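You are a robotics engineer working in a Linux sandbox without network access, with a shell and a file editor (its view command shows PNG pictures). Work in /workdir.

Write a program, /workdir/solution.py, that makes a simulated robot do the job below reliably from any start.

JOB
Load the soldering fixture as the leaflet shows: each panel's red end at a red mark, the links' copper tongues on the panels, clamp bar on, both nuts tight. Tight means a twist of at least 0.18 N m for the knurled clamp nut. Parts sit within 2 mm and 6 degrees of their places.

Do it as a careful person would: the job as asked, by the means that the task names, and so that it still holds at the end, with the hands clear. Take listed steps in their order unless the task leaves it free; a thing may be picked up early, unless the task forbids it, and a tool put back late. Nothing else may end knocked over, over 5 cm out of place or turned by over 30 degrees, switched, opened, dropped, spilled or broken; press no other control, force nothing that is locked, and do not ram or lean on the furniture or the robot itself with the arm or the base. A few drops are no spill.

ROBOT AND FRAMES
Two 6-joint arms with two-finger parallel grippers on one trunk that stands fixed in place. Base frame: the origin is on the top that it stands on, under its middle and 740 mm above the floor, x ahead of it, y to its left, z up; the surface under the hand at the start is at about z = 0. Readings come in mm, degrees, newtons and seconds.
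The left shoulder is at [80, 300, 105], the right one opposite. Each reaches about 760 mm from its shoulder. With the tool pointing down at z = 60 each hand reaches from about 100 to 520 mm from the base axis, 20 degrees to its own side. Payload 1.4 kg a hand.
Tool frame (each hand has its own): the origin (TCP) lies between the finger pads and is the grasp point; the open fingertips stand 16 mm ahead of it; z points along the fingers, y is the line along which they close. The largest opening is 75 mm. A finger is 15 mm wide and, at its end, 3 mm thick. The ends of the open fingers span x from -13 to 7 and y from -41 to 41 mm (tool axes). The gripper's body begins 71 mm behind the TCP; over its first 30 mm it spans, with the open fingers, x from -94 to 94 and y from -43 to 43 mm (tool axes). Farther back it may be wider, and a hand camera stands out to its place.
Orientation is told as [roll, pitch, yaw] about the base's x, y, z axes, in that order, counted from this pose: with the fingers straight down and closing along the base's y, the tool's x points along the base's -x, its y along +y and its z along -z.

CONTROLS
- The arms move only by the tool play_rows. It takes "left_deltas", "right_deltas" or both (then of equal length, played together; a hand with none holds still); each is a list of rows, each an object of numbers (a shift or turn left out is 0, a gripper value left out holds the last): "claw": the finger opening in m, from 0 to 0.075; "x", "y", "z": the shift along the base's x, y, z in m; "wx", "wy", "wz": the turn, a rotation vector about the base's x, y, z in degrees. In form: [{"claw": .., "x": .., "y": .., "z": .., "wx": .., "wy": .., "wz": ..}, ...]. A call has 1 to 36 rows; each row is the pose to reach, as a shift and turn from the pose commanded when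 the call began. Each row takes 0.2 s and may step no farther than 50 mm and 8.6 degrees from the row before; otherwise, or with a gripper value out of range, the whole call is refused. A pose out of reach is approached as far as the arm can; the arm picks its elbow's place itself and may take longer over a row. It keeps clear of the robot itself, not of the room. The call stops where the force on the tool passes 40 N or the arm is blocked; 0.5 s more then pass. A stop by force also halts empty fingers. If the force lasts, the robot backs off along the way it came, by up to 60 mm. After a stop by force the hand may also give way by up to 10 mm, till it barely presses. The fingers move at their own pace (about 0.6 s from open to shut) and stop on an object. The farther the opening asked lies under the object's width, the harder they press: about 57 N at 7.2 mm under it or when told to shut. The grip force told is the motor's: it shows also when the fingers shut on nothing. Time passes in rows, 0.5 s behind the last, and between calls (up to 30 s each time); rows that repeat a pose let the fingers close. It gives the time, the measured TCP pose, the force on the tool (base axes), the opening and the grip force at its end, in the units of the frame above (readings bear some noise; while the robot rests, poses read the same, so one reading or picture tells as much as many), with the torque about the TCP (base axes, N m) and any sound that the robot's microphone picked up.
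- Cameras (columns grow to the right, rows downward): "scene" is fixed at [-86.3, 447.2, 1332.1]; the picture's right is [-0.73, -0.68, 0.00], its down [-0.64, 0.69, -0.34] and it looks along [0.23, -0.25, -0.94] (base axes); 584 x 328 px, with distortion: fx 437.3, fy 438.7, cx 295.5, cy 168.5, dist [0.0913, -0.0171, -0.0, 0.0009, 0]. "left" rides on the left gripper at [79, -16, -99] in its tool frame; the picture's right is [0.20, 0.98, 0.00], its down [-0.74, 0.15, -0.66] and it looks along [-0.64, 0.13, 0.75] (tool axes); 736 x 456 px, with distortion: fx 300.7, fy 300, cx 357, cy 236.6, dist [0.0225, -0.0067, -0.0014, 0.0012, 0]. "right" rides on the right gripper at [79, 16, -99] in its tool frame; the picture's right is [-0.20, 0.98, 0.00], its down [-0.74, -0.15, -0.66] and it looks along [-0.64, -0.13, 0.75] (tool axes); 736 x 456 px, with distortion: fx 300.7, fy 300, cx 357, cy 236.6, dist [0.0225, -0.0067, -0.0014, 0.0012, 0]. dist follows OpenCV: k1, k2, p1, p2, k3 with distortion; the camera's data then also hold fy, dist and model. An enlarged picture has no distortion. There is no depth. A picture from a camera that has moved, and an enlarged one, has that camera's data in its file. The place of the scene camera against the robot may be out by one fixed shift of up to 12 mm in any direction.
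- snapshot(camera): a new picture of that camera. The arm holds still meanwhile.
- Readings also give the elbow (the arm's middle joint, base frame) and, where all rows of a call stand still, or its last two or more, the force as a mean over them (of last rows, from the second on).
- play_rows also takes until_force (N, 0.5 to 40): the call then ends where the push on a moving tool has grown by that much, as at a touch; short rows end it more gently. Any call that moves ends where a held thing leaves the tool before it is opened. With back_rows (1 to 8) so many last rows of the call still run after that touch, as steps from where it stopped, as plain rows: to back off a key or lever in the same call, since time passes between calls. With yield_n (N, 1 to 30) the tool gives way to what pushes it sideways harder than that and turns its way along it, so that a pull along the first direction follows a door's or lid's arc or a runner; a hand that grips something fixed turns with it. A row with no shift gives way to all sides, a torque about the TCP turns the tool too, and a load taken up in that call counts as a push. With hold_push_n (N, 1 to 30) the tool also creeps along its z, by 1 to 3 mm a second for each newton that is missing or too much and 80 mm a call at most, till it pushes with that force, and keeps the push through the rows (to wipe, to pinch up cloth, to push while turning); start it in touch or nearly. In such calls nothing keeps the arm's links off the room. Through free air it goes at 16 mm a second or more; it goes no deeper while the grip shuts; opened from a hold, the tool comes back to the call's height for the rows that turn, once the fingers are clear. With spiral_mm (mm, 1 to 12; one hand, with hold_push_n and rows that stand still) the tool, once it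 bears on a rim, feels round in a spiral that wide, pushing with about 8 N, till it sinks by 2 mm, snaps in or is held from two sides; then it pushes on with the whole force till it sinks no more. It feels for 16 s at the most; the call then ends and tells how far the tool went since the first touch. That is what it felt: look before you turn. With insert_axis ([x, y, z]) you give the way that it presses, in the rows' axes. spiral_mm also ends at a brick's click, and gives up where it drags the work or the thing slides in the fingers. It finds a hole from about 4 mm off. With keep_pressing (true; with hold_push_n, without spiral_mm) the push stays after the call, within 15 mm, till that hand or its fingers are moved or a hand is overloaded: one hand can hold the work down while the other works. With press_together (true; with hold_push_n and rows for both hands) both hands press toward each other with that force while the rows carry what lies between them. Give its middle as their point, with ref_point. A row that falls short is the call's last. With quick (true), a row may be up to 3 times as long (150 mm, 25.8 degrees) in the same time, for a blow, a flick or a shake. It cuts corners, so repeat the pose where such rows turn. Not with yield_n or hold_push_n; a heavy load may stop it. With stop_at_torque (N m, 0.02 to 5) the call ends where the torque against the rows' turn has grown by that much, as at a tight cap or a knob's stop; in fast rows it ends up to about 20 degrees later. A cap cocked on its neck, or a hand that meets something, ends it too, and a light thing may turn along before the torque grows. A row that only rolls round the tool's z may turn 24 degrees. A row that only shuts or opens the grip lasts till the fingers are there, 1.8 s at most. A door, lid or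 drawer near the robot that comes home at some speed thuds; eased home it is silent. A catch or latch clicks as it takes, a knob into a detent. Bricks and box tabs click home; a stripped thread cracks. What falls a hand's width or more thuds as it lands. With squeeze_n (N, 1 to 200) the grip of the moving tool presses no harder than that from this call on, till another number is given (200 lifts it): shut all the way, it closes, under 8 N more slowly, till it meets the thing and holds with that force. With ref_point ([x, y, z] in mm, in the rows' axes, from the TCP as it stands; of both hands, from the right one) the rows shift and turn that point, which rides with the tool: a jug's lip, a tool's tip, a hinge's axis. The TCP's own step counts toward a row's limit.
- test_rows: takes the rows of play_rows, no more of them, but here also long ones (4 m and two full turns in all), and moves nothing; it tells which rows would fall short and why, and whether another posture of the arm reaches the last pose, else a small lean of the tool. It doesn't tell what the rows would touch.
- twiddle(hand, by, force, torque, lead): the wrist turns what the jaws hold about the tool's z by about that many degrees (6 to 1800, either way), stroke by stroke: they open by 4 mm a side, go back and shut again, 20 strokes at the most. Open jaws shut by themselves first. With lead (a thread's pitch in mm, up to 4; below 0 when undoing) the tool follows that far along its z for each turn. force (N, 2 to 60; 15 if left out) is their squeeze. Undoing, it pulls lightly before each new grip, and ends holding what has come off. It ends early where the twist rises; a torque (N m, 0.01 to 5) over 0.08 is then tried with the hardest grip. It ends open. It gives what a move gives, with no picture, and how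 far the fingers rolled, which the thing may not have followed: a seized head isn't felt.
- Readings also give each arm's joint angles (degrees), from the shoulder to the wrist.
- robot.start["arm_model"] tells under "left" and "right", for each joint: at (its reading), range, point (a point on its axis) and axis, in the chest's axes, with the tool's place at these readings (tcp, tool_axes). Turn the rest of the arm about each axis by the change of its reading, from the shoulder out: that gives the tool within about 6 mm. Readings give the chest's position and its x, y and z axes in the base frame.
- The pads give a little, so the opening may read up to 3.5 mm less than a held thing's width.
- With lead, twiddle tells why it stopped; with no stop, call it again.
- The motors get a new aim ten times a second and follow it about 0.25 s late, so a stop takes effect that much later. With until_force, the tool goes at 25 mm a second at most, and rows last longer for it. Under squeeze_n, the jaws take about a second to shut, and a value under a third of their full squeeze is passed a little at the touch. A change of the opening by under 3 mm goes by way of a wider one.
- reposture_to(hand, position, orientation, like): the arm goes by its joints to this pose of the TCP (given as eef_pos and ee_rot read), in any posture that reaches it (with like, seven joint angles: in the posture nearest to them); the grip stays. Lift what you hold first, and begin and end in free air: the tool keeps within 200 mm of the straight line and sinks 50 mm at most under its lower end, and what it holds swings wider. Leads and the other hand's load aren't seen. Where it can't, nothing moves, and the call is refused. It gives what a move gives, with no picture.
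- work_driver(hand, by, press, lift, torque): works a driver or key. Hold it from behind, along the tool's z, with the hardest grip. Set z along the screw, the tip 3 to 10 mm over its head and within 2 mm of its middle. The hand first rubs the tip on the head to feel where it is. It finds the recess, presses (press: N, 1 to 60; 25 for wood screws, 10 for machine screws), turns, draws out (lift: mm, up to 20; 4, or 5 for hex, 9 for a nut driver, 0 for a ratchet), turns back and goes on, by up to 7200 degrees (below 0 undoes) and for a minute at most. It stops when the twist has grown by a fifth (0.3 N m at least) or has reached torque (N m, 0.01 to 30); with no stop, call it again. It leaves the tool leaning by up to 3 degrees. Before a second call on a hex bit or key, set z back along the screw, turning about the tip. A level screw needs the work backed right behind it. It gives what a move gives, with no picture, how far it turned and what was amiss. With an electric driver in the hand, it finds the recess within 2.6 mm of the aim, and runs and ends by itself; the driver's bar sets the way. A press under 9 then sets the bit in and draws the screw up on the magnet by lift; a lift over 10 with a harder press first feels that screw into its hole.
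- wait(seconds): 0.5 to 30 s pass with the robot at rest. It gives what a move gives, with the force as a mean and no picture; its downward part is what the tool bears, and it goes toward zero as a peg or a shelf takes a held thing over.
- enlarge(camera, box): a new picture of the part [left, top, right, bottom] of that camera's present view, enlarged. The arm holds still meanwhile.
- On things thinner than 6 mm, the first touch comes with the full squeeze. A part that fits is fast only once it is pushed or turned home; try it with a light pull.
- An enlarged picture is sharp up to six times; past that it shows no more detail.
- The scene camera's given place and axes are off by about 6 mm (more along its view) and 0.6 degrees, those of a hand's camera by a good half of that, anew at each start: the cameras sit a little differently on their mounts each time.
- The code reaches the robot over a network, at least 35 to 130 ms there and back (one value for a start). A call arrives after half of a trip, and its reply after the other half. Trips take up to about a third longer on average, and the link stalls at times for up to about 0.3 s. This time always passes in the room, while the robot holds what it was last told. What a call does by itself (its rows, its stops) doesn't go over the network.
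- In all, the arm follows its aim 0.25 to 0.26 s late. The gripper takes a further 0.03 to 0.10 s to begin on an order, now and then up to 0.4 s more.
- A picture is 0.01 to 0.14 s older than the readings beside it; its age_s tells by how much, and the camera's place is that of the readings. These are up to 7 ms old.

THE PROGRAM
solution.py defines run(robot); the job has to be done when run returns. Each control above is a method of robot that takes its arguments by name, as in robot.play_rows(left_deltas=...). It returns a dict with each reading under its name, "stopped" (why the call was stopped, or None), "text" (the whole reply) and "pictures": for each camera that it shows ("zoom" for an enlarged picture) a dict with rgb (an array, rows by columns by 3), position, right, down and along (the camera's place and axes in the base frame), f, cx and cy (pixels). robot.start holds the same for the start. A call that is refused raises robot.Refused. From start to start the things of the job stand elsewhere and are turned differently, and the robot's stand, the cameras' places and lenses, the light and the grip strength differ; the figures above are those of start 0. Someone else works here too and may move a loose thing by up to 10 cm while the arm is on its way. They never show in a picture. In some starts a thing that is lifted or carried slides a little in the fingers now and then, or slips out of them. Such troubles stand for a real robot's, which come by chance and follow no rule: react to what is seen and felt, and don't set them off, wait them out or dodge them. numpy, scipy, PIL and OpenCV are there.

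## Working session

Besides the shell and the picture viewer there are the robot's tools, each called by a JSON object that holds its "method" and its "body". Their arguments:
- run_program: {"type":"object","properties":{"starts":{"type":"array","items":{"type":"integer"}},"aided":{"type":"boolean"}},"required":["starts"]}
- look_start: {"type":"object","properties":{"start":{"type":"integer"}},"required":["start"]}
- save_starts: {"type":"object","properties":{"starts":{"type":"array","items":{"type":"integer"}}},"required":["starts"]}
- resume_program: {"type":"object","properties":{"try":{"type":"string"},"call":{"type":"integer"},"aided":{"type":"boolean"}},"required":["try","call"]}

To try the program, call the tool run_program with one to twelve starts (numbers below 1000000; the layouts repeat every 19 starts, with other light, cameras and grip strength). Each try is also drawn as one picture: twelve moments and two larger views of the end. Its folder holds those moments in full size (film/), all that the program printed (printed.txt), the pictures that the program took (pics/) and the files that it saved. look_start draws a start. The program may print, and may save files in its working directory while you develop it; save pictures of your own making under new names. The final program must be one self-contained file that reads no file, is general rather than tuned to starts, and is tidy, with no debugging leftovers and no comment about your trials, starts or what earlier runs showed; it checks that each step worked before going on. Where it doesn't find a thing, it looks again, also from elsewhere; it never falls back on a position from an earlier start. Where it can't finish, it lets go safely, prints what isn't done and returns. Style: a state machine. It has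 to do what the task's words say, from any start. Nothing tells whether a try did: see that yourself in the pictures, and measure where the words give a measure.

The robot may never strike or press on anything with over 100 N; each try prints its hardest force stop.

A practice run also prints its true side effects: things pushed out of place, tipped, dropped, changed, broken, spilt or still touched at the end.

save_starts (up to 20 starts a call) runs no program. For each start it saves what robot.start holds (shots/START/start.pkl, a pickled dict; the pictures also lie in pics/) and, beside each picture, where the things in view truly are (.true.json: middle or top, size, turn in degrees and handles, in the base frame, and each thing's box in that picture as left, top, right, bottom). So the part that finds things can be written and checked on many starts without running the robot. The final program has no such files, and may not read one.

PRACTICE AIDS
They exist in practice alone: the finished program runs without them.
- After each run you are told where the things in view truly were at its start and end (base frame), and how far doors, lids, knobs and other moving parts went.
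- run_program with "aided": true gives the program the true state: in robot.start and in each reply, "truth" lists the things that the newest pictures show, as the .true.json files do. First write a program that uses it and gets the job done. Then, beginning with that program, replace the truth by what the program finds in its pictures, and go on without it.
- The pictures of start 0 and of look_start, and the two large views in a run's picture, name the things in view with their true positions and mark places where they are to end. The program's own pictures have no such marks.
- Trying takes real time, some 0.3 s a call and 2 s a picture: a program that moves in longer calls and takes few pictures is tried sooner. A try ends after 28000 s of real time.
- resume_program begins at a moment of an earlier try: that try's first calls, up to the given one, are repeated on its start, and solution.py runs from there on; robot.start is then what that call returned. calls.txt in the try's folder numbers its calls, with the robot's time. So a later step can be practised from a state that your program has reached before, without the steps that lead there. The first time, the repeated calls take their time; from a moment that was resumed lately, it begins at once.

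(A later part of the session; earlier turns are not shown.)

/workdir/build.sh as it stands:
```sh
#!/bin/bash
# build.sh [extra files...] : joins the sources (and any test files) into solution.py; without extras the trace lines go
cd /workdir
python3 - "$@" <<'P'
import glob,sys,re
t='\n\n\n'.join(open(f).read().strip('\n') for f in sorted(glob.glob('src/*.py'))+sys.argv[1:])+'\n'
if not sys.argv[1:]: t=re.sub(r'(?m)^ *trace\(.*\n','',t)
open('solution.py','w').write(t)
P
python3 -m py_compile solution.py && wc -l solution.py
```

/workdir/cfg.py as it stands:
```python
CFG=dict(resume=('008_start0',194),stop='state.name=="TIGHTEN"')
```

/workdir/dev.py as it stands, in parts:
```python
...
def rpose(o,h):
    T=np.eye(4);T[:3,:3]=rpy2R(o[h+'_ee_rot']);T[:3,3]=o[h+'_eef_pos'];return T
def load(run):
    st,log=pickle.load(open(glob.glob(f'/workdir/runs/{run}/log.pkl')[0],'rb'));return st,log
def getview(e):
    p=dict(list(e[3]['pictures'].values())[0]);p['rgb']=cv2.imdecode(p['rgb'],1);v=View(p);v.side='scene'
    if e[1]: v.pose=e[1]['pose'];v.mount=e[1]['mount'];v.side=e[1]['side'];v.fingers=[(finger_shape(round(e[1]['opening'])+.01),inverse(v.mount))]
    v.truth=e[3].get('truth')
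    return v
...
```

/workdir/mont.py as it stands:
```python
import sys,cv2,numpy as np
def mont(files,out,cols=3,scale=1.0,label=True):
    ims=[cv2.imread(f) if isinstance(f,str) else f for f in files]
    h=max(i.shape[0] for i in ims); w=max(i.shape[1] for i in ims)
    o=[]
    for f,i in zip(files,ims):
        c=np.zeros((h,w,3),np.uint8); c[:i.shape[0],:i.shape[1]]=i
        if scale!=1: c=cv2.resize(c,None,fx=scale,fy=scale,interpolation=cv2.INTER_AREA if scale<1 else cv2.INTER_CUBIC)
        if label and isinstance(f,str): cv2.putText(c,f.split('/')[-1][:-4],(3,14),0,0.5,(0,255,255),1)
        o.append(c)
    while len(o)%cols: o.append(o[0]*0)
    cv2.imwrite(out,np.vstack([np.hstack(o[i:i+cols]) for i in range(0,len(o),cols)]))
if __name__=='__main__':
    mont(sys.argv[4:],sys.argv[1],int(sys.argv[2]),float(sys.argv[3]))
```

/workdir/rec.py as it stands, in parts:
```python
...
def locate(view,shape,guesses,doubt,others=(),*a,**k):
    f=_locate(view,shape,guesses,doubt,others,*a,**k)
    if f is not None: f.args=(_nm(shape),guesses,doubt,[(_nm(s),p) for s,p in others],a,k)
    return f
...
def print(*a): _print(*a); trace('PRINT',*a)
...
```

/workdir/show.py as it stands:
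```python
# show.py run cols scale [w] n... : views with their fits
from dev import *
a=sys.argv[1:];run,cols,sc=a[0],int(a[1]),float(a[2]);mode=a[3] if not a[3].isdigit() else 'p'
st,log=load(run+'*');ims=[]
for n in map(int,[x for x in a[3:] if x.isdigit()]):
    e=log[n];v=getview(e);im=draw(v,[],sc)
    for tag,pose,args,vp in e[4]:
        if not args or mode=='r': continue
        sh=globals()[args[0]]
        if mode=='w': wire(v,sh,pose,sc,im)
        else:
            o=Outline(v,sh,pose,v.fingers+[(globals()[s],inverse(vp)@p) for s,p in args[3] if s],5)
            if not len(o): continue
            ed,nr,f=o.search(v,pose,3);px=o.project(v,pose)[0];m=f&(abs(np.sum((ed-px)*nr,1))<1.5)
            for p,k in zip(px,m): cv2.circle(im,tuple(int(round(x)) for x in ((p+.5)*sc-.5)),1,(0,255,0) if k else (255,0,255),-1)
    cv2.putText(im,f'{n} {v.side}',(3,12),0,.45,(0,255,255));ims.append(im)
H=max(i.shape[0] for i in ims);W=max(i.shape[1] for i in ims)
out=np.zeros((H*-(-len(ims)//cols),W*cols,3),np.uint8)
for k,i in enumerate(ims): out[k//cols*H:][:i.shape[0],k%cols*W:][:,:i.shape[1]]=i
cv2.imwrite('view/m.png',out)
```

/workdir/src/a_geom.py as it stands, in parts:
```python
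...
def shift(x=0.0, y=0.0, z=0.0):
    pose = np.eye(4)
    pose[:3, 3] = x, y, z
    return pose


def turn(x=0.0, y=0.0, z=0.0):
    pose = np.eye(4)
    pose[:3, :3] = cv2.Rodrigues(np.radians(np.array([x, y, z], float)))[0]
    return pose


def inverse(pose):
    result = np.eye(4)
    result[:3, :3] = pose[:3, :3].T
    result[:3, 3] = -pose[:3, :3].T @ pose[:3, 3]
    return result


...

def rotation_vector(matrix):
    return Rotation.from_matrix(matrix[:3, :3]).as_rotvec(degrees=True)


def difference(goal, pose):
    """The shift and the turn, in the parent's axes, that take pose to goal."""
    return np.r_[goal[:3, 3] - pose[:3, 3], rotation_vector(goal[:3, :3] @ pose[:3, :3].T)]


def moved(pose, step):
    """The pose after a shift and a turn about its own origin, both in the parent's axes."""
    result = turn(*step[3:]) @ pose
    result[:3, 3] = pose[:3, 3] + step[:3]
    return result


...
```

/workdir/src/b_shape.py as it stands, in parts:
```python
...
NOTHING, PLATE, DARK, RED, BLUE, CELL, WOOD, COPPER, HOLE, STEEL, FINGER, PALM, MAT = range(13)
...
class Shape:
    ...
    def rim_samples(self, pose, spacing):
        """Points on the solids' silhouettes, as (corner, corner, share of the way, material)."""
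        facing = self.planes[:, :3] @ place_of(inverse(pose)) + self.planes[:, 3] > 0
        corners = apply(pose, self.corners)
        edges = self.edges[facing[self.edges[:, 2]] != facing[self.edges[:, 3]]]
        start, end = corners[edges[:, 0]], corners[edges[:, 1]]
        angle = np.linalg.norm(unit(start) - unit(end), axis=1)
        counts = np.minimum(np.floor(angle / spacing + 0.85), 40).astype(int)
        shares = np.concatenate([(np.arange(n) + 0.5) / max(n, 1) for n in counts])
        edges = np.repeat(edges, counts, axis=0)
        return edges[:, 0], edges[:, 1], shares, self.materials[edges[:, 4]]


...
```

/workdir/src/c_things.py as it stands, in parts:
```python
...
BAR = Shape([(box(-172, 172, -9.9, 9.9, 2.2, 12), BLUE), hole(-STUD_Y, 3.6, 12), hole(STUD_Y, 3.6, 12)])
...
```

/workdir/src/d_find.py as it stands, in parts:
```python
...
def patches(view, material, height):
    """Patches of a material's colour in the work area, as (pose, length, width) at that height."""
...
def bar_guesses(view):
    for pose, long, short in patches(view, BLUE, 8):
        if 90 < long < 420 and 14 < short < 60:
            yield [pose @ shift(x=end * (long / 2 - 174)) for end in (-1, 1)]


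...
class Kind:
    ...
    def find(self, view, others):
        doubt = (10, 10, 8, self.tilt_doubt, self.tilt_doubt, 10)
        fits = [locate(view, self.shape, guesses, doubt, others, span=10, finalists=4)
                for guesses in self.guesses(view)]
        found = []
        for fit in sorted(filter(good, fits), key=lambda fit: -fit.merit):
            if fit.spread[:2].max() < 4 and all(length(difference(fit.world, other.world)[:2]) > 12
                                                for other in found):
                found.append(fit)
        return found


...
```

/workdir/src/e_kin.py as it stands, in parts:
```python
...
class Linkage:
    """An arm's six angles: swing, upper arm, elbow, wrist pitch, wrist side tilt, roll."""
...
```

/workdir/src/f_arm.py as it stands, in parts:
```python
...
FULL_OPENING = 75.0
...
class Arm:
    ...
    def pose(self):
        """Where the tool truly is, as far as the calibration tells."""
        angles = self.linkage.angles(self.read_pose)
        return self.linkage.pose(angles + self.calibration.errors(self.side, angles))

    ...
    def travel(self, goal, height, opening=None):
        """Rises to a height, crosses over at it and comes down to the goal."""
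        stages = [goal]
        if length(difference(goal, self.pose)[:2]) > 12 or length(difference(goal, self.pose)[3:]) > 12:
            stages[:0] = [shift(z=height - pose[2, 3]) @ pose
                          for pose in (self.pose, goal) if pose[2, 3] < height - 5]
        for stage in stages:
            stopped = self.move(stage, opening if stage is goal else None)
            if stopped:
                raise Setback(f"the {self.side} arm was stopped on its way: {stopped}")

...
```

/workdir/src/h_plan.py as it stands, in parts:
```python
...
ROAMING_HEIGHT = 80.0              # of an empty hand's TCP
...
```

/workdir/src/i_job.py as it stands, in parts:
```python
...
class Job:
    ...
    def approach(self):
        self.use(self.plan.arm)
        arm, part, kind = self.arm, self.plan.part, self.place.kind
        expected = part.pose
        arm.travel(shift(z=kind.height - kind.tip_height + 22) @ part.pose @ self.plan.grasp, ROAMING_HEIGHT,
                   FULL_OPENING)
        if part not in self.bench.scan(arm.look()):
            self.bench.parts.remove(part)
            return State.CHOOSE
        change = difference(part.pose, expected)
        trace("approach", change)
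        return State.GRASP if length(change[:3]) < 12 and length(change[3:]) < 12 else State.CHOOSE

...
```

```bash
cd /workdir && grep -vE 'STATE|calib|fixture|held' runs/009_start0/trace.txt | cut -c1-170; grep -E 'seen' runs/008_start0/trace.txt | head -60 | cut -c1-100
```

```text
194 plan link between panels 2 and 3 right (131.4 -198.2 2.5 y-69.3 t1.0)->(221.5 88.8 12.0 y-89.5 t0.0) lean0 True c11
198   seen link v3 (131.5 -187.9 2.0 y-69.4 t0.3) sh0.96 n106 m98
198 approach [ 0.1 10.4 -0.5 1.1 0.6 -0.1]
200 pregrasp v5 (131.4 -187.1 1.9 y-69.3 t0.6) sh0.98 n115 m111 d[-0.7 0.2 -0.1 0.1 0.3 0.1]
203 at grasp [-0.4 0.5 1.2 0.1 0.2 -0. ] [-0.1 1.3 -0.2]
204 closed 11.30 [-0.8 1.5 1.6 0.3 0.4 -0.1] [-1.9 -2.3 0.6]
208 seat [-2.7 -0.9 27.5 0.2 0.5 0.1] 2.86 [2.2 6.4 1.3]
210 seat [ 0.9 0.2 11.1 0. -0.1 -0.2] 0.94 [-0.1 0.6 -0.6]
212 seat [ 1. 0.1 12.6 -0. -0.4 -0.2] 1.09 [-1.1 -2.9 -1.9]
214 seat [ 0.3 -0.2 12.7 -0.2 -0.2 -0.2] 0.42 [-3.5 -5.3 -1.5]
216 seat [ 0.1 -0.2 2.6 -0. -0.2 0.1] 0.21 [0.3 0.2 1.7]
218 seat [-0.1 -0.2 0.2 0.1 0.3 0.1] 0.23 [1.1 2.7 3.1]
221 verify v26 (222.0 90.0 13.3 y-89.8 t0.1) sh1.00 n105 m105 d[-0. -0.1 0.2 0.1 0.1 0. ]
221 plan link between panels 4 and 5 right (311.6 -322.4 2.7 y84.9 t0.9)->(222.2 -26.7 12.0 y-89.6 t0.0) lean0 True c2
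226   seen link v31 (307.6 -323.3 1.7 y84.8 t3.9) sh0.98 n108 m102
226   seen nut v31 (349.8 -358.6 -1.5 y54.5 t1.1) sh1.00 n42 m42
226 approach [-4. -0.9 -1. 0.1 3.7 -0.2]
228 pregrasp v33 (308.5 -322.0 1.7 y85.3 t1.8) sh0.99 n115 m110 d[ 1.3 -0.7 0. -2.6 0.3 0.6]
230 at grasp [ 0.3 0. 1.1 -0.1 -0.2 -0.1] [ 2. -1.2 -1.7]
231 closed 11.30 [-0. 0. 0.5 0.1 0.4 0.1] [ 3.8 -0.8 0.2]
236 seat [ 1.1 1.9 25.8 0.3 0.1 0.2] 2.25 [2.8 2. 0.8]
238 seat [ 0.3 -1. 13.5 0.1 -0.2 0.3] 1.11 [-0.7 0. 0.8]
240 seat [ 0.1 -1.2 13.3 0.1 -0.1 -0.1] 1.27 [-0.7 -1.7 -0.8]
242 seat [-1.2 -1.4 14. -0. 0.1 0.1] 1.83 [-0.6 -0.8 -0.6]
244 seat [-0.7 -0.9 14.1 -0. 0. 0.1] 1.18 [-0.5 -1.2 -1.5]
246 seat [-0.1 0.3 14.2 -0. 0. 0.2] 0.35 [ 0.2 -0.1 0.6]
248 seat [ 0.6 -0.2 1.8 -0.1 0.1 0.1] 0.70 [-1.2 -0.6 0. ]
250 seat [ 0.5 -0.3 0.3 -0.2 -0.1 -0.1] 0.64 [1.1 3.3 2.5]
253 verify v58 (221.4 -26.3 13.3 y-89.8 t0.1) sh1.00 n107 m107 d[-0.1 -0.2 0.2 0.2 -0. 0. ]
253 plan clamp bar left (394.5 82.8 -9.0 y93.3 t1.0)->(260.8 60.4 23.0 y90.3 t0.0) lean0 True c2
260 PRINT Not done: clamp bar, nut beside panel 1, nut beside panel 5
260 PRINT real s 126 cpu 4 calls 260
11   seen panel v10 (194.7 294.3 14.6 y-90.6 t0.3) sh0.97 n99 m92
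11   seen panel v10 (259.7 295.7 11.9 y89.6 t0.8) sh0.95 n78 m70
11   seen panel v10 (325.2 341.9 11.1 y89.2 t0.8) sh0.88 n59 m43
11   seen panel v10 (195.8 386.6 14.5 y89.2 t0.0) sh0.86 n61 m40
11   seen clamp bar v10 (391.8 81.3 -2.0 y92.9 t0.2) sh1.00 n76 m76
13   seen panel v12 (259.2 293.7 14.0 y89.2 t0.1) sh0.80 n36 m18
13   seen link v12 (107.4 -34.3 0.7 y88.6 t3.0) sh0.98 n90 m84
13   seen clamp bar v12 (391.4 82.2 -0.8 y92.6 t0.5) sh1.00 n89 m89
15   seen clamp bar v14 (392.6 84.2 -2.9 y92.8 t0.3) sh1.00 n96 m96
18   seen link v17 (291.7 -185.7 3.4 y6.9 t0.7) sh1.00 n99 m99
18   seen link v17 (108.3 -31.8 -1.5 y88.5 t0.1) sh0.98 n87 m82
18   seen clamp bar v17 (393.6 87.7 -2.2 y93.6 t0.4) sh0.92 n70 m58
18   seen nut v17 (373.3 -174.1 -0.8 y13.0 t1.8) sh1.00 n48 m48
20   seen link v19 (317.2 -322.3 1.6 y85.5 t0.6) sh0.95 n98 m88
20   seen link v19 (133.9 -191.3 -0.7 y-69.0 t0.2) sh1.00 n56 m55
20   seen link v19 (293.7 -186.3 1.7 y-173.0 t0.3) sh0.85 n66 m42
20   seen clamp bar v19 (392.5 86.5 -0.2 y93.5 t0.2) sh1.00 n57 m57
22   seen link v21 (313.4 -323.3 2.8 y85.1 t0.7) sh0.92 n126 m104
22   seen link v21 (290.7 -186.4 1.0 y6.6 t0.8) sh0.98 n106 m102
24   seen link v23 (108.9 -31.0 0.5 y88.3 t0.1) sh0.98 n60 m58
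24   seen link v23 (132.2 -189.8 -0.3 y-69.4 t0.6) sh0.81 n104 m54
24   seen clamp bar v23 (392.9 88.2 0.1 y93.5 t0.5) sh0.91 n105 m85
26   seen link v25 (289.2 -188.6 1.9 y6.5 t0.2) sh0.97 n89 m83
26   seen link v25 (129.2 -192.7 -3.5 y-69.4 t0.3) sh0.89 n98 m72
26   seen nut v25 (369.4 -175.8 -3.0 y84.3 t3.5) sh0.98 n53 m50
28   seen link v27 (308.3 -324.2 -0.8 y85.0 t1.3) sh0.99 n79 m77
28   seen nut v27 (350.0 -355.7 -4.0 y53.6 t3.7) sh1.00 n54 m53
35   seen link v34 (107.7 -33.3 0.2 y87.9 t0.4) sh1.00 n62 m61
35   seen clamp bar v34 (392.7 81.2 -1.0 y93.6 t0.5) sh1.00 n62 m62
37   seen panel v36 (258.1 298.5 14.8 y90.1 t0.2) sh0.82 n73 m41
37   seen panel v36 (193.2 298.3 13.6 y-90.2 t0.6) sh0.83 n68 m40
37   seen clamp bar v36 (394.5 82.8 -9.0 y93.3 t1.0) sh0.94 n101 m85
39   seen panel v38 (256.6 391.7 15.6 y-90.3 t0.9) sh1.00 n137 m137
39   seen panel v38 (320.6 344.4 12.2 y89.7 t0.6) sh1.00 n83 m83
39   seen panel v38 (192.0 299.3 13.6 y-89.9 t0.4) sh0.90 n103 m81
39   seen panel v38 (256.1 298.3 11.8 y89.8 t0.8) sh1.00 n51 m51
39   seen panel v38 (192.3 391.3 14.6 y90.0 t0.4) sh0.85 n73 m47
43   seen panel v42 (256.6 390.3 14.1 y-90.2 t1.0) sh0.97 n129 m121
43   seen panel v42 (320.6 345.0 11.0 y89.5 t0.6) sh0.99 n88 m86
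43   seen panel v42 (193.0 390.5 15.4 y89.8 t0.9) sh0.81 n89 m46
43   seen panel v42 (256.3 298.8 13.3 y89.7 t0.4) sh0.98 n47 m45
43   seen panel v42 (193.2 298.7 14.9 y-90.2 t0.9) sh0.94 n49 m41
69   seen panel v68 (321.8 344.3 14.9 y89.7 t0.8) sh1.00 n162 m162
69   seen panel v68 (193.1 297.7 13.8 y-89.9 t0.3) sh0.89 n97 m73
69   seen panel v68 (257.4 297.9 13.6 y90.1 t0.4) sh0.94 n62 m54
69   seen panel v68 (193.3 390.0 14.6 y90.0 t0.2) sh0.78 n39 m16
91   seen panel v90 (258.3 298.0 14.8 y89.5 t0.5) sh1.00 n139 m139
91   seen panel v90 (194.4 298.4 15.1 y-90.3 t0.3) sh0.89 n102 m78
112   seen panel v111 (192.0 391.5 15.5 y89.7 t0.8) sh0.87 n128 m89
136   seen panel v135 (194.8 297.9 15.8 y-90.4 t0.4) sh0.96 n141 m128
158   seen link v157 (108.3 -35.3 2.8 y87.9 t1.0) sh0.99 n111 m109
158   seen link v157 (131.4 -198.2 2.5 y-69.3 t1.0) sh0.95 n74 m65
179   seen link v178 (311.6 -322.4 2.7 y84.9 t0.9) sh0.95 n121 m106
179   seen link v178 (288.4 -185.7 1.9 y6.6 t0.4) sh0.98 n88 m83
179   seen nut v178 (370.8 -175.3 -1.4 y175.0 t1.9) sh1.00 n54 m54
179   seen nut v178 (355.0 -358.3 0.2 y126.4 t0.4) sh1.00 n48 m48
200   seen link v199 (132.6 -194.8 3.0 y-69.2 t1.1) sh0.98 n101 m96
```

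```bash
cd /workdir && cat > t_steps.py <<'E'
from dev import *
for r in sys.argv[1:]:
  st,log=load(r+'*');last=None;prev=None
  L={h:Linkage(st['arm_model'][h],st['chest position']) for h in('left','right')}
  for i,e in enumerate(log):
    if e[0]=='play_rows':
        h=[k for k in e[2] if 'deltas' in k][0][:-7]
        if last is not None and i+1<len(log) and 'fixture' in [x[0] for x in log[i-1][4]] and 'fixture' in [x[0] for x in log[i+1][4]]:
            row=e[2][h+'_deltas'][-1];c=np.array([row[k]*1000 for k in 'xyz']+[row['w'+k] for k in 'xyz'])
            A,B=rpose(last,h),rpose(e[3],h);a=L[h].angles
            T=[inverse(log[j][1]['mount']@[x[1] for x in log[j][4] if x[0]=='fixture'][-1]) for j in(i-1,i+1)]
            S=turn(z=-a(A)[0])[:3,:3]
            f=lambda v,n=1:' '.join(f'{x:5.{n}f}' for x in v)
            print(h[0],f(S@c[:3]),'|',f(S@difference(B,A)[:3]),'|',f(S@difference(T[1],T[0])[:3]),'|J',f(a(moved(A,c))[:4]-a(A)[:4],2),'|',f(a(B)[:4]-a(A)[:4],2))
        last=e[3]
E
python3 t_steps.py 008 009
```

```text
l  -3.4   0.1 -14.5 |  -4.0  -0.8 -16.2 |  -3.7  -1.2 -15.7 |J  0.46  0.36  3.16 -3.48 |  0.09  0.90  3.06 -3.38
l   0.3   1.3   1.2 |  -0.1   2.4  -0.3 |  -0.2   1.6  -0.3 |J  0.50 -0.45  0.16 -0.14 |  0.79  0.01  0.10 -0.07
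l   0.6  -0.4   1.5 |  -0.4  -0.9   0.5 |   0.0  -0.0   0.3 |J -0.10 -0.41  0.00 -0.04 | -0.28 -0.36  0.22 -0.12
l   0.6  -0.4  -7.3 |   1.0  -0.6  -3.8 |   0.7  -0.3  -3.9 |J -0.11  0.61  1.11 -1.87 | -0.12 -0.01  0.86 -1.44
l  -0.1  -0.2  -3.4 |  -0.0   0.1  -2.7 |   0.1  -0.0  -2.7 |J -0.07  0.60  0.24 -0.49 | -0.02  0.36  0.29 -0.52
l  -0.2  -1.6 -14.1 |   1.1  -0.7 -13.8 |   1.1  -1.0 -13.9 |J -0.01  0.33  2.90 -3.78 |  0.05  0.75  2.27 -3.38
l  -1.3  -0.6  -0.3 |  -1.8  -1.3  -2.4 |  -1.8  -0.7  -2.7 |J  0.00 -0.44  0.65 -0.42 | -0.11 -0.02  0.65 -0.42
l   0.6   0.1  -6.1 |   0.5  -0.1  -5.6 |   0.5  -0.0  -5.7 |J -0.02  0.14  1.21 -1.79 | -0.01 -0.14  1.46 -2.03
l  -1.2  -0.1 -11.5 |  -0.7  -0.4 -12.6 |  -0.8  -0.1 -12.6 |J -0.02 -0.21  2.95 -2.91 | -0.02  0.02  2.84 -2.95
l  -0.4   0.0  -7.5 |  -0.9  -0.3  -6.9 |  -1.1  -0.1  -6.9 |J -0.03  0.14  1.48 -1.62 | -0.05  0.01  1.56 -1.57
l  -1.3  -0.1 -14.7 |   0.1  -0.6 -15.9 |  -0.1  -0.5 -15.6 |J -0.16  1.07  2.26 -2.89 | -0.06  1.50  2.08 -3.14
l  -1.2   0.3   1.0 |  -1.6   0.3  -0.5 |  -1.4   0.3  -1.0 |J -0.13 -0.36  0.16  0.22 | -0.12 -0.06  0.20  0.18
l   0.2  -0.0  -6.5 |   0.2  -0.3  -4.6 |   0.1  -0.2  -4.2 |J -0.05  0.23  1.25 -1.84 | -0.19  0.11  0.91 -1.34
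l   0.1   0.2  -2.3 |  -0.5   0.1  -2.3 |  -0.4  -0.0  -2.0 |J  0.14  0.18  0.36 -0.59 |  0.03 -0.04  0.60 -0.69
l  -0.1   0.2 -12.2 |   1.1   0.3 -12.8 |   1.2  -0.1 -12.8 |J  0.09  0.75  1.77 -2.26 |  0.08  1.06  1.44 -2.21
l  -1.3   0.3   0.5 |  -0.9   0.5  -1.0 |  -1.0  -0.0  -1.1 |J  0.05 -0.33  0.37 -0.03 |  0.08 -0.01  0.27 -0.11
l  -0.3   0.3  -6.8 |  -0.5   0.2  -5.7 |  -0.7  -0.0  -5.9 |J  0.07  0.16  1.35 -1.66 |  0.04  0.06  1.23 -1.43
l   0.4   1.3 -13.1 |   0.3   2.5 -12.6 |   0.1   1.6 -12.6 |J  0.17  1.09  1.84 -2.65 |  0.39  0.93  1.90 -2.70
l   0.2  -0.3 -15.1 |   0.9  -0.5 -15.5 |   1.0   0.1 -15.5 |J -0.02  1.27  2.08 -3.14 | -0.03  1.38  2.03 -3.26
r   0.3   0.2 -11.9 |   0.7  -0.2 -12.5 |   0.9   0.1 -12.5 |J -0.09  0.27  2.24 -2.44 | -0.07  0.32  2.30 -2.56
r  -0.5   0.1 -14.2 |   0.1  -0.2 -14.6 |  -0.0   0.3 -14.6 |J -0.14  0.09  3.03 -3.17 | -0.13 -0.09  3.41 -3.65
r  -1.7  -1.7 -13.0 |  -2.5  -1.6 -16.8 |  -2.7  -2.2 -16.3 |J -0.24 -0.12  3.25 -2.59 | -0.23 -0.07  4.07 -3.23
r   0.7   0.5   3.4 |  -0.4   0.1   1.6 |  -0.0  -0.0   1.4 |J  0.05  0.12 -1.00  0.80 |  0.04  0.44 -1.07  1.04
r   0.7   0.5   2.0 |   0.5  -0.0   0.1 |   0.5   0.5   0.1 |J  0.03 -0.24 -0.09 -0.02 | -0.10  0.04 -0.13 -0.02
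r   0.4  -0.0 -13.7 |   0.7   1.2 -10.4 |   0.2   0.1 -10.2 |J  0.04 -0.30  3.60 -3.59 |  0.21 -0.04  2.42 -2.50
r   0.1  -0.1  -3.6 |   0.3  -0.5  -2.3 |  -0.1   0.1  -2.3 |J -0.04 -0.24  1.19 -1.18 | -0.11 -0.54  1.38 -1.35
r   0.3   2.2 -11.3 |  -0.4   3.3 -12.7 |  -0.4   2.9 -12.4 |J  0.24  0.77  1.60 -2.17 |  0.48  0.84  1.85 -2.29
r   0.7  -0.8   1.0 |  -0.1   0.0   0.0 |   0.0   0.3  -0.2 |J -0.23  0.00 -0.28  0.16 | -0.00 -0.04  0.05 -0.07
r   0.7  -1.1   1.2 |   0.9  -0.5   0.7 |   1.1   0.6   0.6 |J -0.24  0.04 -0.35  0.27 | -0.28  0.05 -0.29  0.12
r  -0.4  -1.7   0.5 |  -0.4  -1.0   0.2 |  -0.1  -0.6   0.1 |J -0.26 -0.05 -0.03  0.13 | -0.13 -0.01 -0.02  0.12
r  -0.3  -1.1   0.4 |   0.2  -1.3  -0.3 |   0.0  -1.3   0.0 |J -0.18 -0.07  0.00  0.07 | -0.16  0.01  0.05 -0.11
r  -0.1   0.2 -15.2 |  -0.5   0.1 -12.6 |  -1.0  -0.0 -12.3 |J  0.04  0.84  2.42 -3.25 | -0.07  0.45  2.30 -2.87
r   0.7   0.2  -2.8 |   0.1   0.2  -1.4 |   0.2   0.1  -1.6 |J  0.09  0.39  0.15 -0.48 |  0.01  0.33 -0.09 -0.02
```

```bash
cd /workdir && python3 - <<'P'
s=open('src/i_job.py').read()
s=s.replace('''        arm.travel(shift(z=kind.height - kind.tip_height + 22) @ part.pose @ self.plan.grasp, ROAMING_HEIGHT,
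                   FULL_OPENING)
''','''        arm.travel(at_height(part.pose @ self.plan.grasp, ROAMING_HEIGHT), ROAMING_HEIGHT, FULL_OPENING)
''')
open('src/i_job.py','w').write(s)
s=open('src/a_geom.py').read()
s=s.replace('''def rotation_vector''','''def at_height(pose, height):
    return shift(z=height - pose[2, 3]) @ pose


def rotation_vector''')
open('src/a_geom.py','w').write(s)
s=open('src/f_arm.py').read()
s=s.replace('''[shift(z=height - pose[2, 3]) @ pose
                          for pose in''','''[at_height(pose, height) for pose in''')
open('src/f_arm.py','w').write(s)
P
echo "CFG=dict(resume=('009_start0',253),stop='state.name==\"TIGHTEN\"')" > cfg.py; ./build.sh cfg.py rec.py; tail -3 runs/009_start0/calls.txt
```

```text
1419 solution.py
258 298.1 s snapshot
259 299.2 s play_rows
260 303.0 s play_rows
```

{"method": "resume_program", "body": {"try": "009_start0", "call": 253}}

```text
start 0: the program ran to its end; ended at 301 s after 6 calls; force stops 0; side effects: none; picture: runs/010_start0/film.png
truly, at the start (base frame, mm): red-tipped solar panel middle [200.0, 389.0, 17.0], turned -91.0 degrees; red-tipped solar panel middle [198.0, 297.0, 17.0], turned 89.0 degrees; red-tipped solar panel middle [264.0, 388.0, 17.0], turned 89.0 degrees; red-tipped solar panel middle [262.0, 296.0, 17.0], turned -91.0 degrees; red-tipped solar panel middle [327.0, 341.0, 17.0], turned -91.0 degrees; tab link middle [104.0, -30.0, 11.0], turned -92.0 degrees; tab link middle [137.0, -188.0, 11.0], turned 110.0 degrees; tab link middle [289.0, -180.0, 15.0], turned -174.0 degrees; tab link middle [306.0, -321.0, 15.0], turned -95.0 degrees; clamp bar middle [394.0, 85.0, 6.0], turned 93.0 degrees; knurled clamp nut middle [369.0, -176.0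, 12.0], turned 41.0 degrees; knurled clamp nut middle [352.0, -354.0, 12.0], turned 58.0 degrees; black parts tray middle [314.0, -268.0, 5.0], turned -95.0 degrees; panel rest middle [263.0, 342.0, 8.0], turned -91.0 degrees; leaflet middle [596.0, 60.0, 133.0], turned -90.0 degrees
truly, at the end (base frame, mm): red-tipped solar panel middle [262.0, 118.0, 22.0], turned -180.0 degrees; red-tipped solar panel middle [262.0, 2.0, 22.0], turned -180.0 degrees; red-tipped solar panel middle [262.0, 176.0, 22.0], turned 0.0 degrees; red-tipped solar panel middle [262.0, -56.0, 22.0], turned 0.0 degrees; red-tipped solar panel middle [262.0, 60.0, 22.0], turned 0.0 degrees; tab link middle [297.0, 147.0, 23.0], turned -90.0 degrees; tab link middle [228.0, 89.0, 23.0], turned 90.0 degrees; tab link middle [296.0, 31.0, 23.0], turned -90.0 degrees; tab link middle [228.0, -27.0, 23.0], turned 90.0 degrees; clamp bar middle [394.0, 85.0, 6.0], turned 93.0 degrees; knurled clamp nut middle [369.0, -176.0, 12.0], turned 41.0 degrees; knurled clamp nut middle [352.0, -354.0, 12.0], turned 58.0 degrees; panel rest middle [263.0, 342.0, 8.0], turned -91.0 degrees; black parts tray middle [314.0, -268.0, 5.0], turned -95.0 degrees
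Not done: clamp bar, nut beside panel 1, nut beside panel 5
real s 13 cpu 1 calls 259
```

```bash
cd /workdir && cat runs/010_start0/trace.txt; python3 show.py 010 1 1 3; cat > t_c.py <<'E'
from dev import *
st,log=load('010*');v=getview(log[3])
for p,l,s in patches(v,BLUE,8): print(p[:3,3],l,s)
for g in bar_guesses(v):
    f=locate(v,BAR,g,(10,10,8,2,2,10),(),10,4)
    if f: print(f.world[:3,3],f.share,f.count,f.spread)
E
python3 t_c.py
```

```text
253 STATE CHOOSE
253 plan clamp bar left (394.5 82.8 -9.0 y93.3 t1.0)->(260.8 60.4 23.0 y90.3 t0.0) lean0 True c2
253 STATE APPROACH
257 STATE CHOOSE
257 STATE FINISH
259 PRINT Not done: clamp bar, nut beside panel 1, nut beside panel 5
259 PRINT real s 13 cpu 1 calls 259
[541.9  140.12   0.  ] 5.774584770202637 2.632183313369751
[548.28 165.39   0.  ] 41.97480773925781 6.4579315185546875
[396.79  33.56   0.  ] 250.2066650390625 22.107349395751953
[392.09  85.21  -2.34] 1.0 76 [4.72 0.23 2.68 1.72 1.06 0.14]
```

View /workdir/view/m.png

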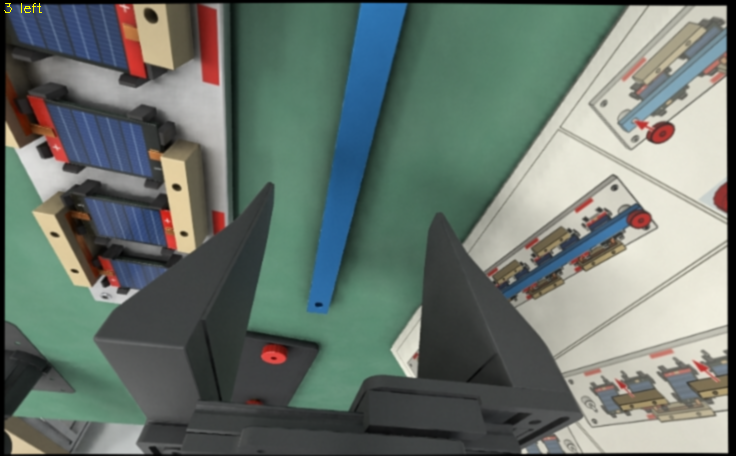

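```bash
cd /workdir && sed -i 's/fit.spread\[:2\].max() < 4 and/fit.spread[:2].max() < 7.5 and/' src/d_find.py && cat cfg.py && ./build.sh cfg.py rec.py
```

```text
CFG=dict(resume=('009_start0',253),stop='state.name=="TIGHTEN"')
1419 solution.py
```

{"method": "resume_program", "body": {"try": "009_start0", "call": 253}}

```text
start 0: the program ran to its end; ended at 315 s after 16 calls; force stops 0; side effects: sf bar is still touched; picture: runs/011_start0/film.png
truly, at the start (base frame, mm): red-tipped solar panel middle [200.0, 389.0, 17.0], turned -91.0 degrees; red-tipped solar panel middle [198.0, 297.0, 17.0], turned 89.0 degrees; red-tipped solar panel middle [264.0, 388.0, 17.0], turned 89.0 degrees; red-tipped solar panel middle [262.0, 296.0, 17.0], turned -91.0 degrees; red-tipped solar panel middle [327.0, 341.0, 17.0], turned -91.0 degrees; tab link middle [104.0, -30.0, 11.0], turned -92.0 degrees; tab link middle [137.0, -188.0, 11.0], turned 110.0 degrees; tab link middle [289.0, -180.0, 15.0], turned -174.0 degrees; tab link middle [306.0, -321.0, 15.0], turned -95.0 degrees; clamp bar middle [394.0, 85.0, 6.0], turned 93.0 degrees; knurled clamp nut middle [369.0, -176.0, 12.0], turned 41.0 degrees; knurled clamp nut middle [352.0, -354.0, 12.0], turned 58.0 degrees; black parts tray middle [314.0, -268.0, 5.0], turned -95.0 degrees; panel rest middle [263.0, 342.0, 8.0], turned -91.0 degrees; leaflet middle [596.0, 60.0, 133.0], turned -90.0 degrees
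truly, at the end (base frame, mm): red-tipped solar panel middle [262.0, 118.0, 22.0], turned -180.0 degrees; red-tipped solar panel middle [262.0, 2.0, 22.0], turned -180.0 degrees; red-tipped solar panel middle [262.0, 176.0, 22.0], turned 0.0 degrees; red-tipped solar panel middle [262.0, -56.0, 22.0], turned 0.0 degrees; red-tipped solar panel middle [262.0, 60.0, 22.0], turned 0.0 degrees; tab link middle [297.0, 147.0, 23.0], turned -90.0 degrees; tab link middle [228.0, 89.0, 23.0], turned 90.0 degrees; tab link middle [296.0, 31.0, 23.0], turned -90.0 degrees; tab link middle [228.0, -27.0, 23.0], turned 90.0 degrees; clamp bar middle [258.0, 491.0, 136.0], turned 135.0 degrees; knurled clamp nut middle [369.0, -176.0, 12.0], turned 41.0 degrees; knurled clamp nut middle [352.0, -354.0, 12.0], turned 58.0 degrees; panel rest middle [263.0, 342.0, 8.0], turned -91.0 degrees; black parts tray middle [314.0, -268.0, 5.0], turned -95.0 degrees
clamp bar: it is not seen in the fingers
Not done: clamp bar, nut beside panel 1, nut beside panel 5
real s 41 cpu 2 calls 269
```

```bash
cd /workdir && cat runs/011_start0/trace.txt; python3 show.py 011 2 1 5 13
```

```text
253 STATE CHOOSE
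253 plan clamp bar left (394.5 82.8 -9.0 y93.3 t1.0)->(260.8 60.4 23.0 y90.3 t0.0) lean0 True c2
253 STATE APPROACH
257   seen clamp bar v3 (392.6 85.2 -2.3 y93.1 t0.3) sh1.00 n76 m76
257   seen nut v3 (368.8 -181.2 -0.2 y96.5 t3.3) sh1.00 n25 m25
257 approach [-1.8 2.4 6.7 0.9 0.7 -0.1]
257 STATE GRASP
259 pregrasp v5 (392.0 85.2 -3.2 y93.1 t0.3) sh1.00 n43 m43 d[-0. 0.6 -0.9 -0.2 0. -0. ]
261 at grasp [-0.2 0.2 0.6 -0. -0. -0. ] [-2.9 1.5 -0.5]
262 closed 19.40 [-0.2 0.4 0.5 0.1 0. -0. ] [1.1 0.9 0.2]
262 STATE CARRY
264 STATE SEAT
266 fixture v12 (261.5 59.8 1.2 y0.3 t0.1) sh0.90 n161 m125 d[ 0.7 -0.6 1.2 -0.1 -0.1 0. ]
266 calib left [-0.4 0.3 -0.9 0.2 0.2 -0.1] [260.8 60.3 0.3] [ 0.7 0.2 0.1 1.1 -0.5 -0.5 0.5 0.2]
266 held v12 (262.2 59.9 61.0 y90.1 t0.6) sh1.00 n18 m18 d[ 0. -0.5 0.4 0.1 0.4 -0.1]
266 PRINT clamp bar: it is not seen in the fingers
266 STATE RECOVER
266 STATE FINISH
269 PRINT Not done: clamp bar, nut beside panel 1, nut beside panel 5
269 PRINT real s 41 cpu 2 calls 269Traceback (most recent call last):
  File "/workdir/show.py", line 6, in <module>
    e=log[n];v=getview(e);im=draw(v,[],sc)
               ~~~~~~~^^^
  File "/workdir/dev.py", line 65, in getview
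    p=dict(list(e[3]['pictures'].values())[0]);p['rgb']=cv2.imdecode(p['rgb'],1);v=View(p);v.side='scene'
           ~~~~~~~~~~~~~~~~~~~~~~~~~~~~~~~^^^
IndexError: list index out of range
```

View /workdir/view/m.png

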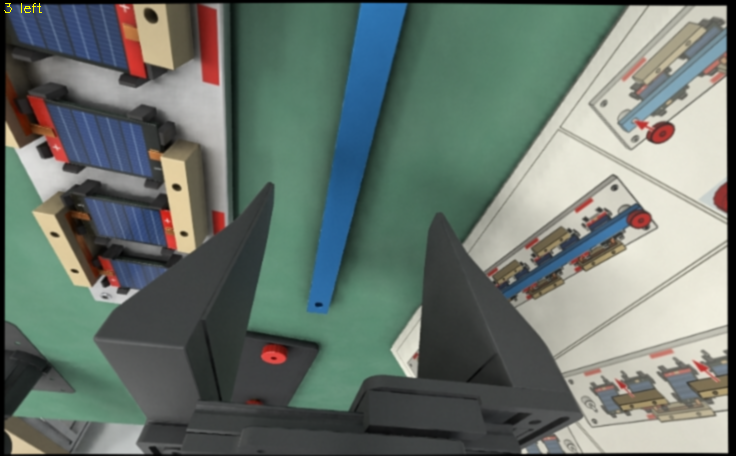

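```bash
cd /workdir && sed -i 's/np.floor(angle \/ spacing + 0.85), 40)/np.floor(angle \/ spacing + 0.85), 160)/' src/b_shape.py && echo "CFG=dict(resume=('011_start0',264),stop='state.name==\"TIGHTEN\"')" > cfg.py && ./build.sh cfg.py rec.py
```

```text
1419 solution.py
```

{"method": "resume_program", "body": {"try": "011_start0", "call": 264, "aided": true}}

```text
start 0: the program ran to its end; ended at 315 s after 6 calls; force stops 0; side effects: sf bar is still touched; picture: runs/012_start0/film.png
truly, at the start (base frame, mm): red-tipped solar panel middle [200.0, 389.0, 17.0], turned -91.0 degrees; red-tipped solar panel middle [198.0, 297.0, 17.0], turned 89.0 degrees; red-tipped solar panel middle [264.0, 388.0, 17.0], turned 89.0 degrees; red-tipped solar panel middle [262.0, 296.0, 17.0], turned -91.0 degrees; red-tipped solar panel middle [327.0, 341.0, 17.0], turned -91.0 degrees; tab link middle [104.0, -30.0, 11.0], turned -92.0 degrees; tab link middle [137.0, -188.0, 11.0], turned 110.0 degrees; tab link middle [289.0, -180.0, 15.0], turned -174.0 degrees; tab link middle [306.0, -321.0, 15.0], turned -95.0 degrees; clamp bar middle [394.0, 85.0, 6.0], turned 93.0 degrees; knurled clamp nut middle [369.0, -176.0, 12.0], turned 41.0 degrees; knurled clamp nut middle [352.0, -354.0, 12.0], turned 58.0 degrees; black parts tray middle [314.0, -268.0, 5.0], turned -95.0 degrees; panel rest middle [263.0, 342.0, 8.0], turned -91.0 degrees; leaflet middle [596.0, 60.0, 133.0], turned -90.0 degrees
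truly, at the end (base frame, mm): red-tipped solar panel middle [262.0, 118.0, 22.0], turned -180.0 degrees; red-tipped solar panel middle [262.0, 2.0, 22.0], turned -180.0 degrees; red-tipped solar panel middle [262.0, 176.0, 22.0], turned 0.0 degrees; red-tipped solar panel middle [262.0, -56.0, 22.0], turned 0.0 degrees; red-tipped solar panel middle [262.0, 60.0, 22.0], turned 0.0 degrees; tab link middle [297.0, 147.0, 23.0], turned -90.0 degrees; tab link middle [228.0, 89.0, 23.0], turned 90.0 degrees; tab link middle [296.0, 31.0, 23.0], turned -90.0 degrees; tab link middle [228.0, -27.0, 23.0], turned 90.0 degrees; clamp bar middle [258.0, 491.0, 136.0], turned 135.0 degrees; knurled clamp nut middle [369.0, -176.0, 12.0], turned 41.0 degrees; knurled clamp nut middle [352.0, -354.0, 12.0], turned 58.0 degrees; panel rest middle [263.0, 342.0, 8.0], turned -91.0 degrees; black parts tray middle [314.0, -268.0, 5.0], turned -95.0 degrees
clamp bar: the fixture is not seen where it should be
Not done: clamp bar, nut beside panel 1, nut beside panel 5
real s 16 cpu 1 calls 270
```

```bash
cd /workdir && cat runs/012_start0/trace.txt; python3 show.py 012 2 1 1 2
```

```text
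264 STATE SEAT
266 fixture v1 (261.5 59.7 1.2 y0.3 t0.1) sh0.92 n193 m159 d[ 0.7 -0.7 1.2 -0.1 -0.1 0. ]
266 calib left [-0.4 0.4 -0.9 0.3 0.3 -0.1] [260.8 60.3 0.3] [ 0.7 0.2 0.1 1.1 -0.5 -0.5 0.5 0.2]
266 held v1 (262.2 59.8 60.9 y90.1 t0.6) sh1.00 n46 m46 d[ 0. -0.5 0.3 0.1 0.4 -0.1]
267 fixture v2 (257.7 55.9 -1.9 y0.4 t1.4) sh0.62 n137 m-32 d[-3.1 -4.4 -1.9 0.1 1.3 0.1]
267 fixture v2 (257.7 55.9 -1.9 y0.4 t1.4) sh0.62 n137 m-32 d[-3.1 -4.4 -1.9 0.1 1.3 0.1]
267 PRINT clamp bar: the fixture is not seen where it should be
267 STATE RECOVER
267 STATE FINISH
270 PRINT Not done: clamp bar, nut beside panel 1, nut beside panel 5
270 PRINT real s 16 cpu 1 calls 270
```

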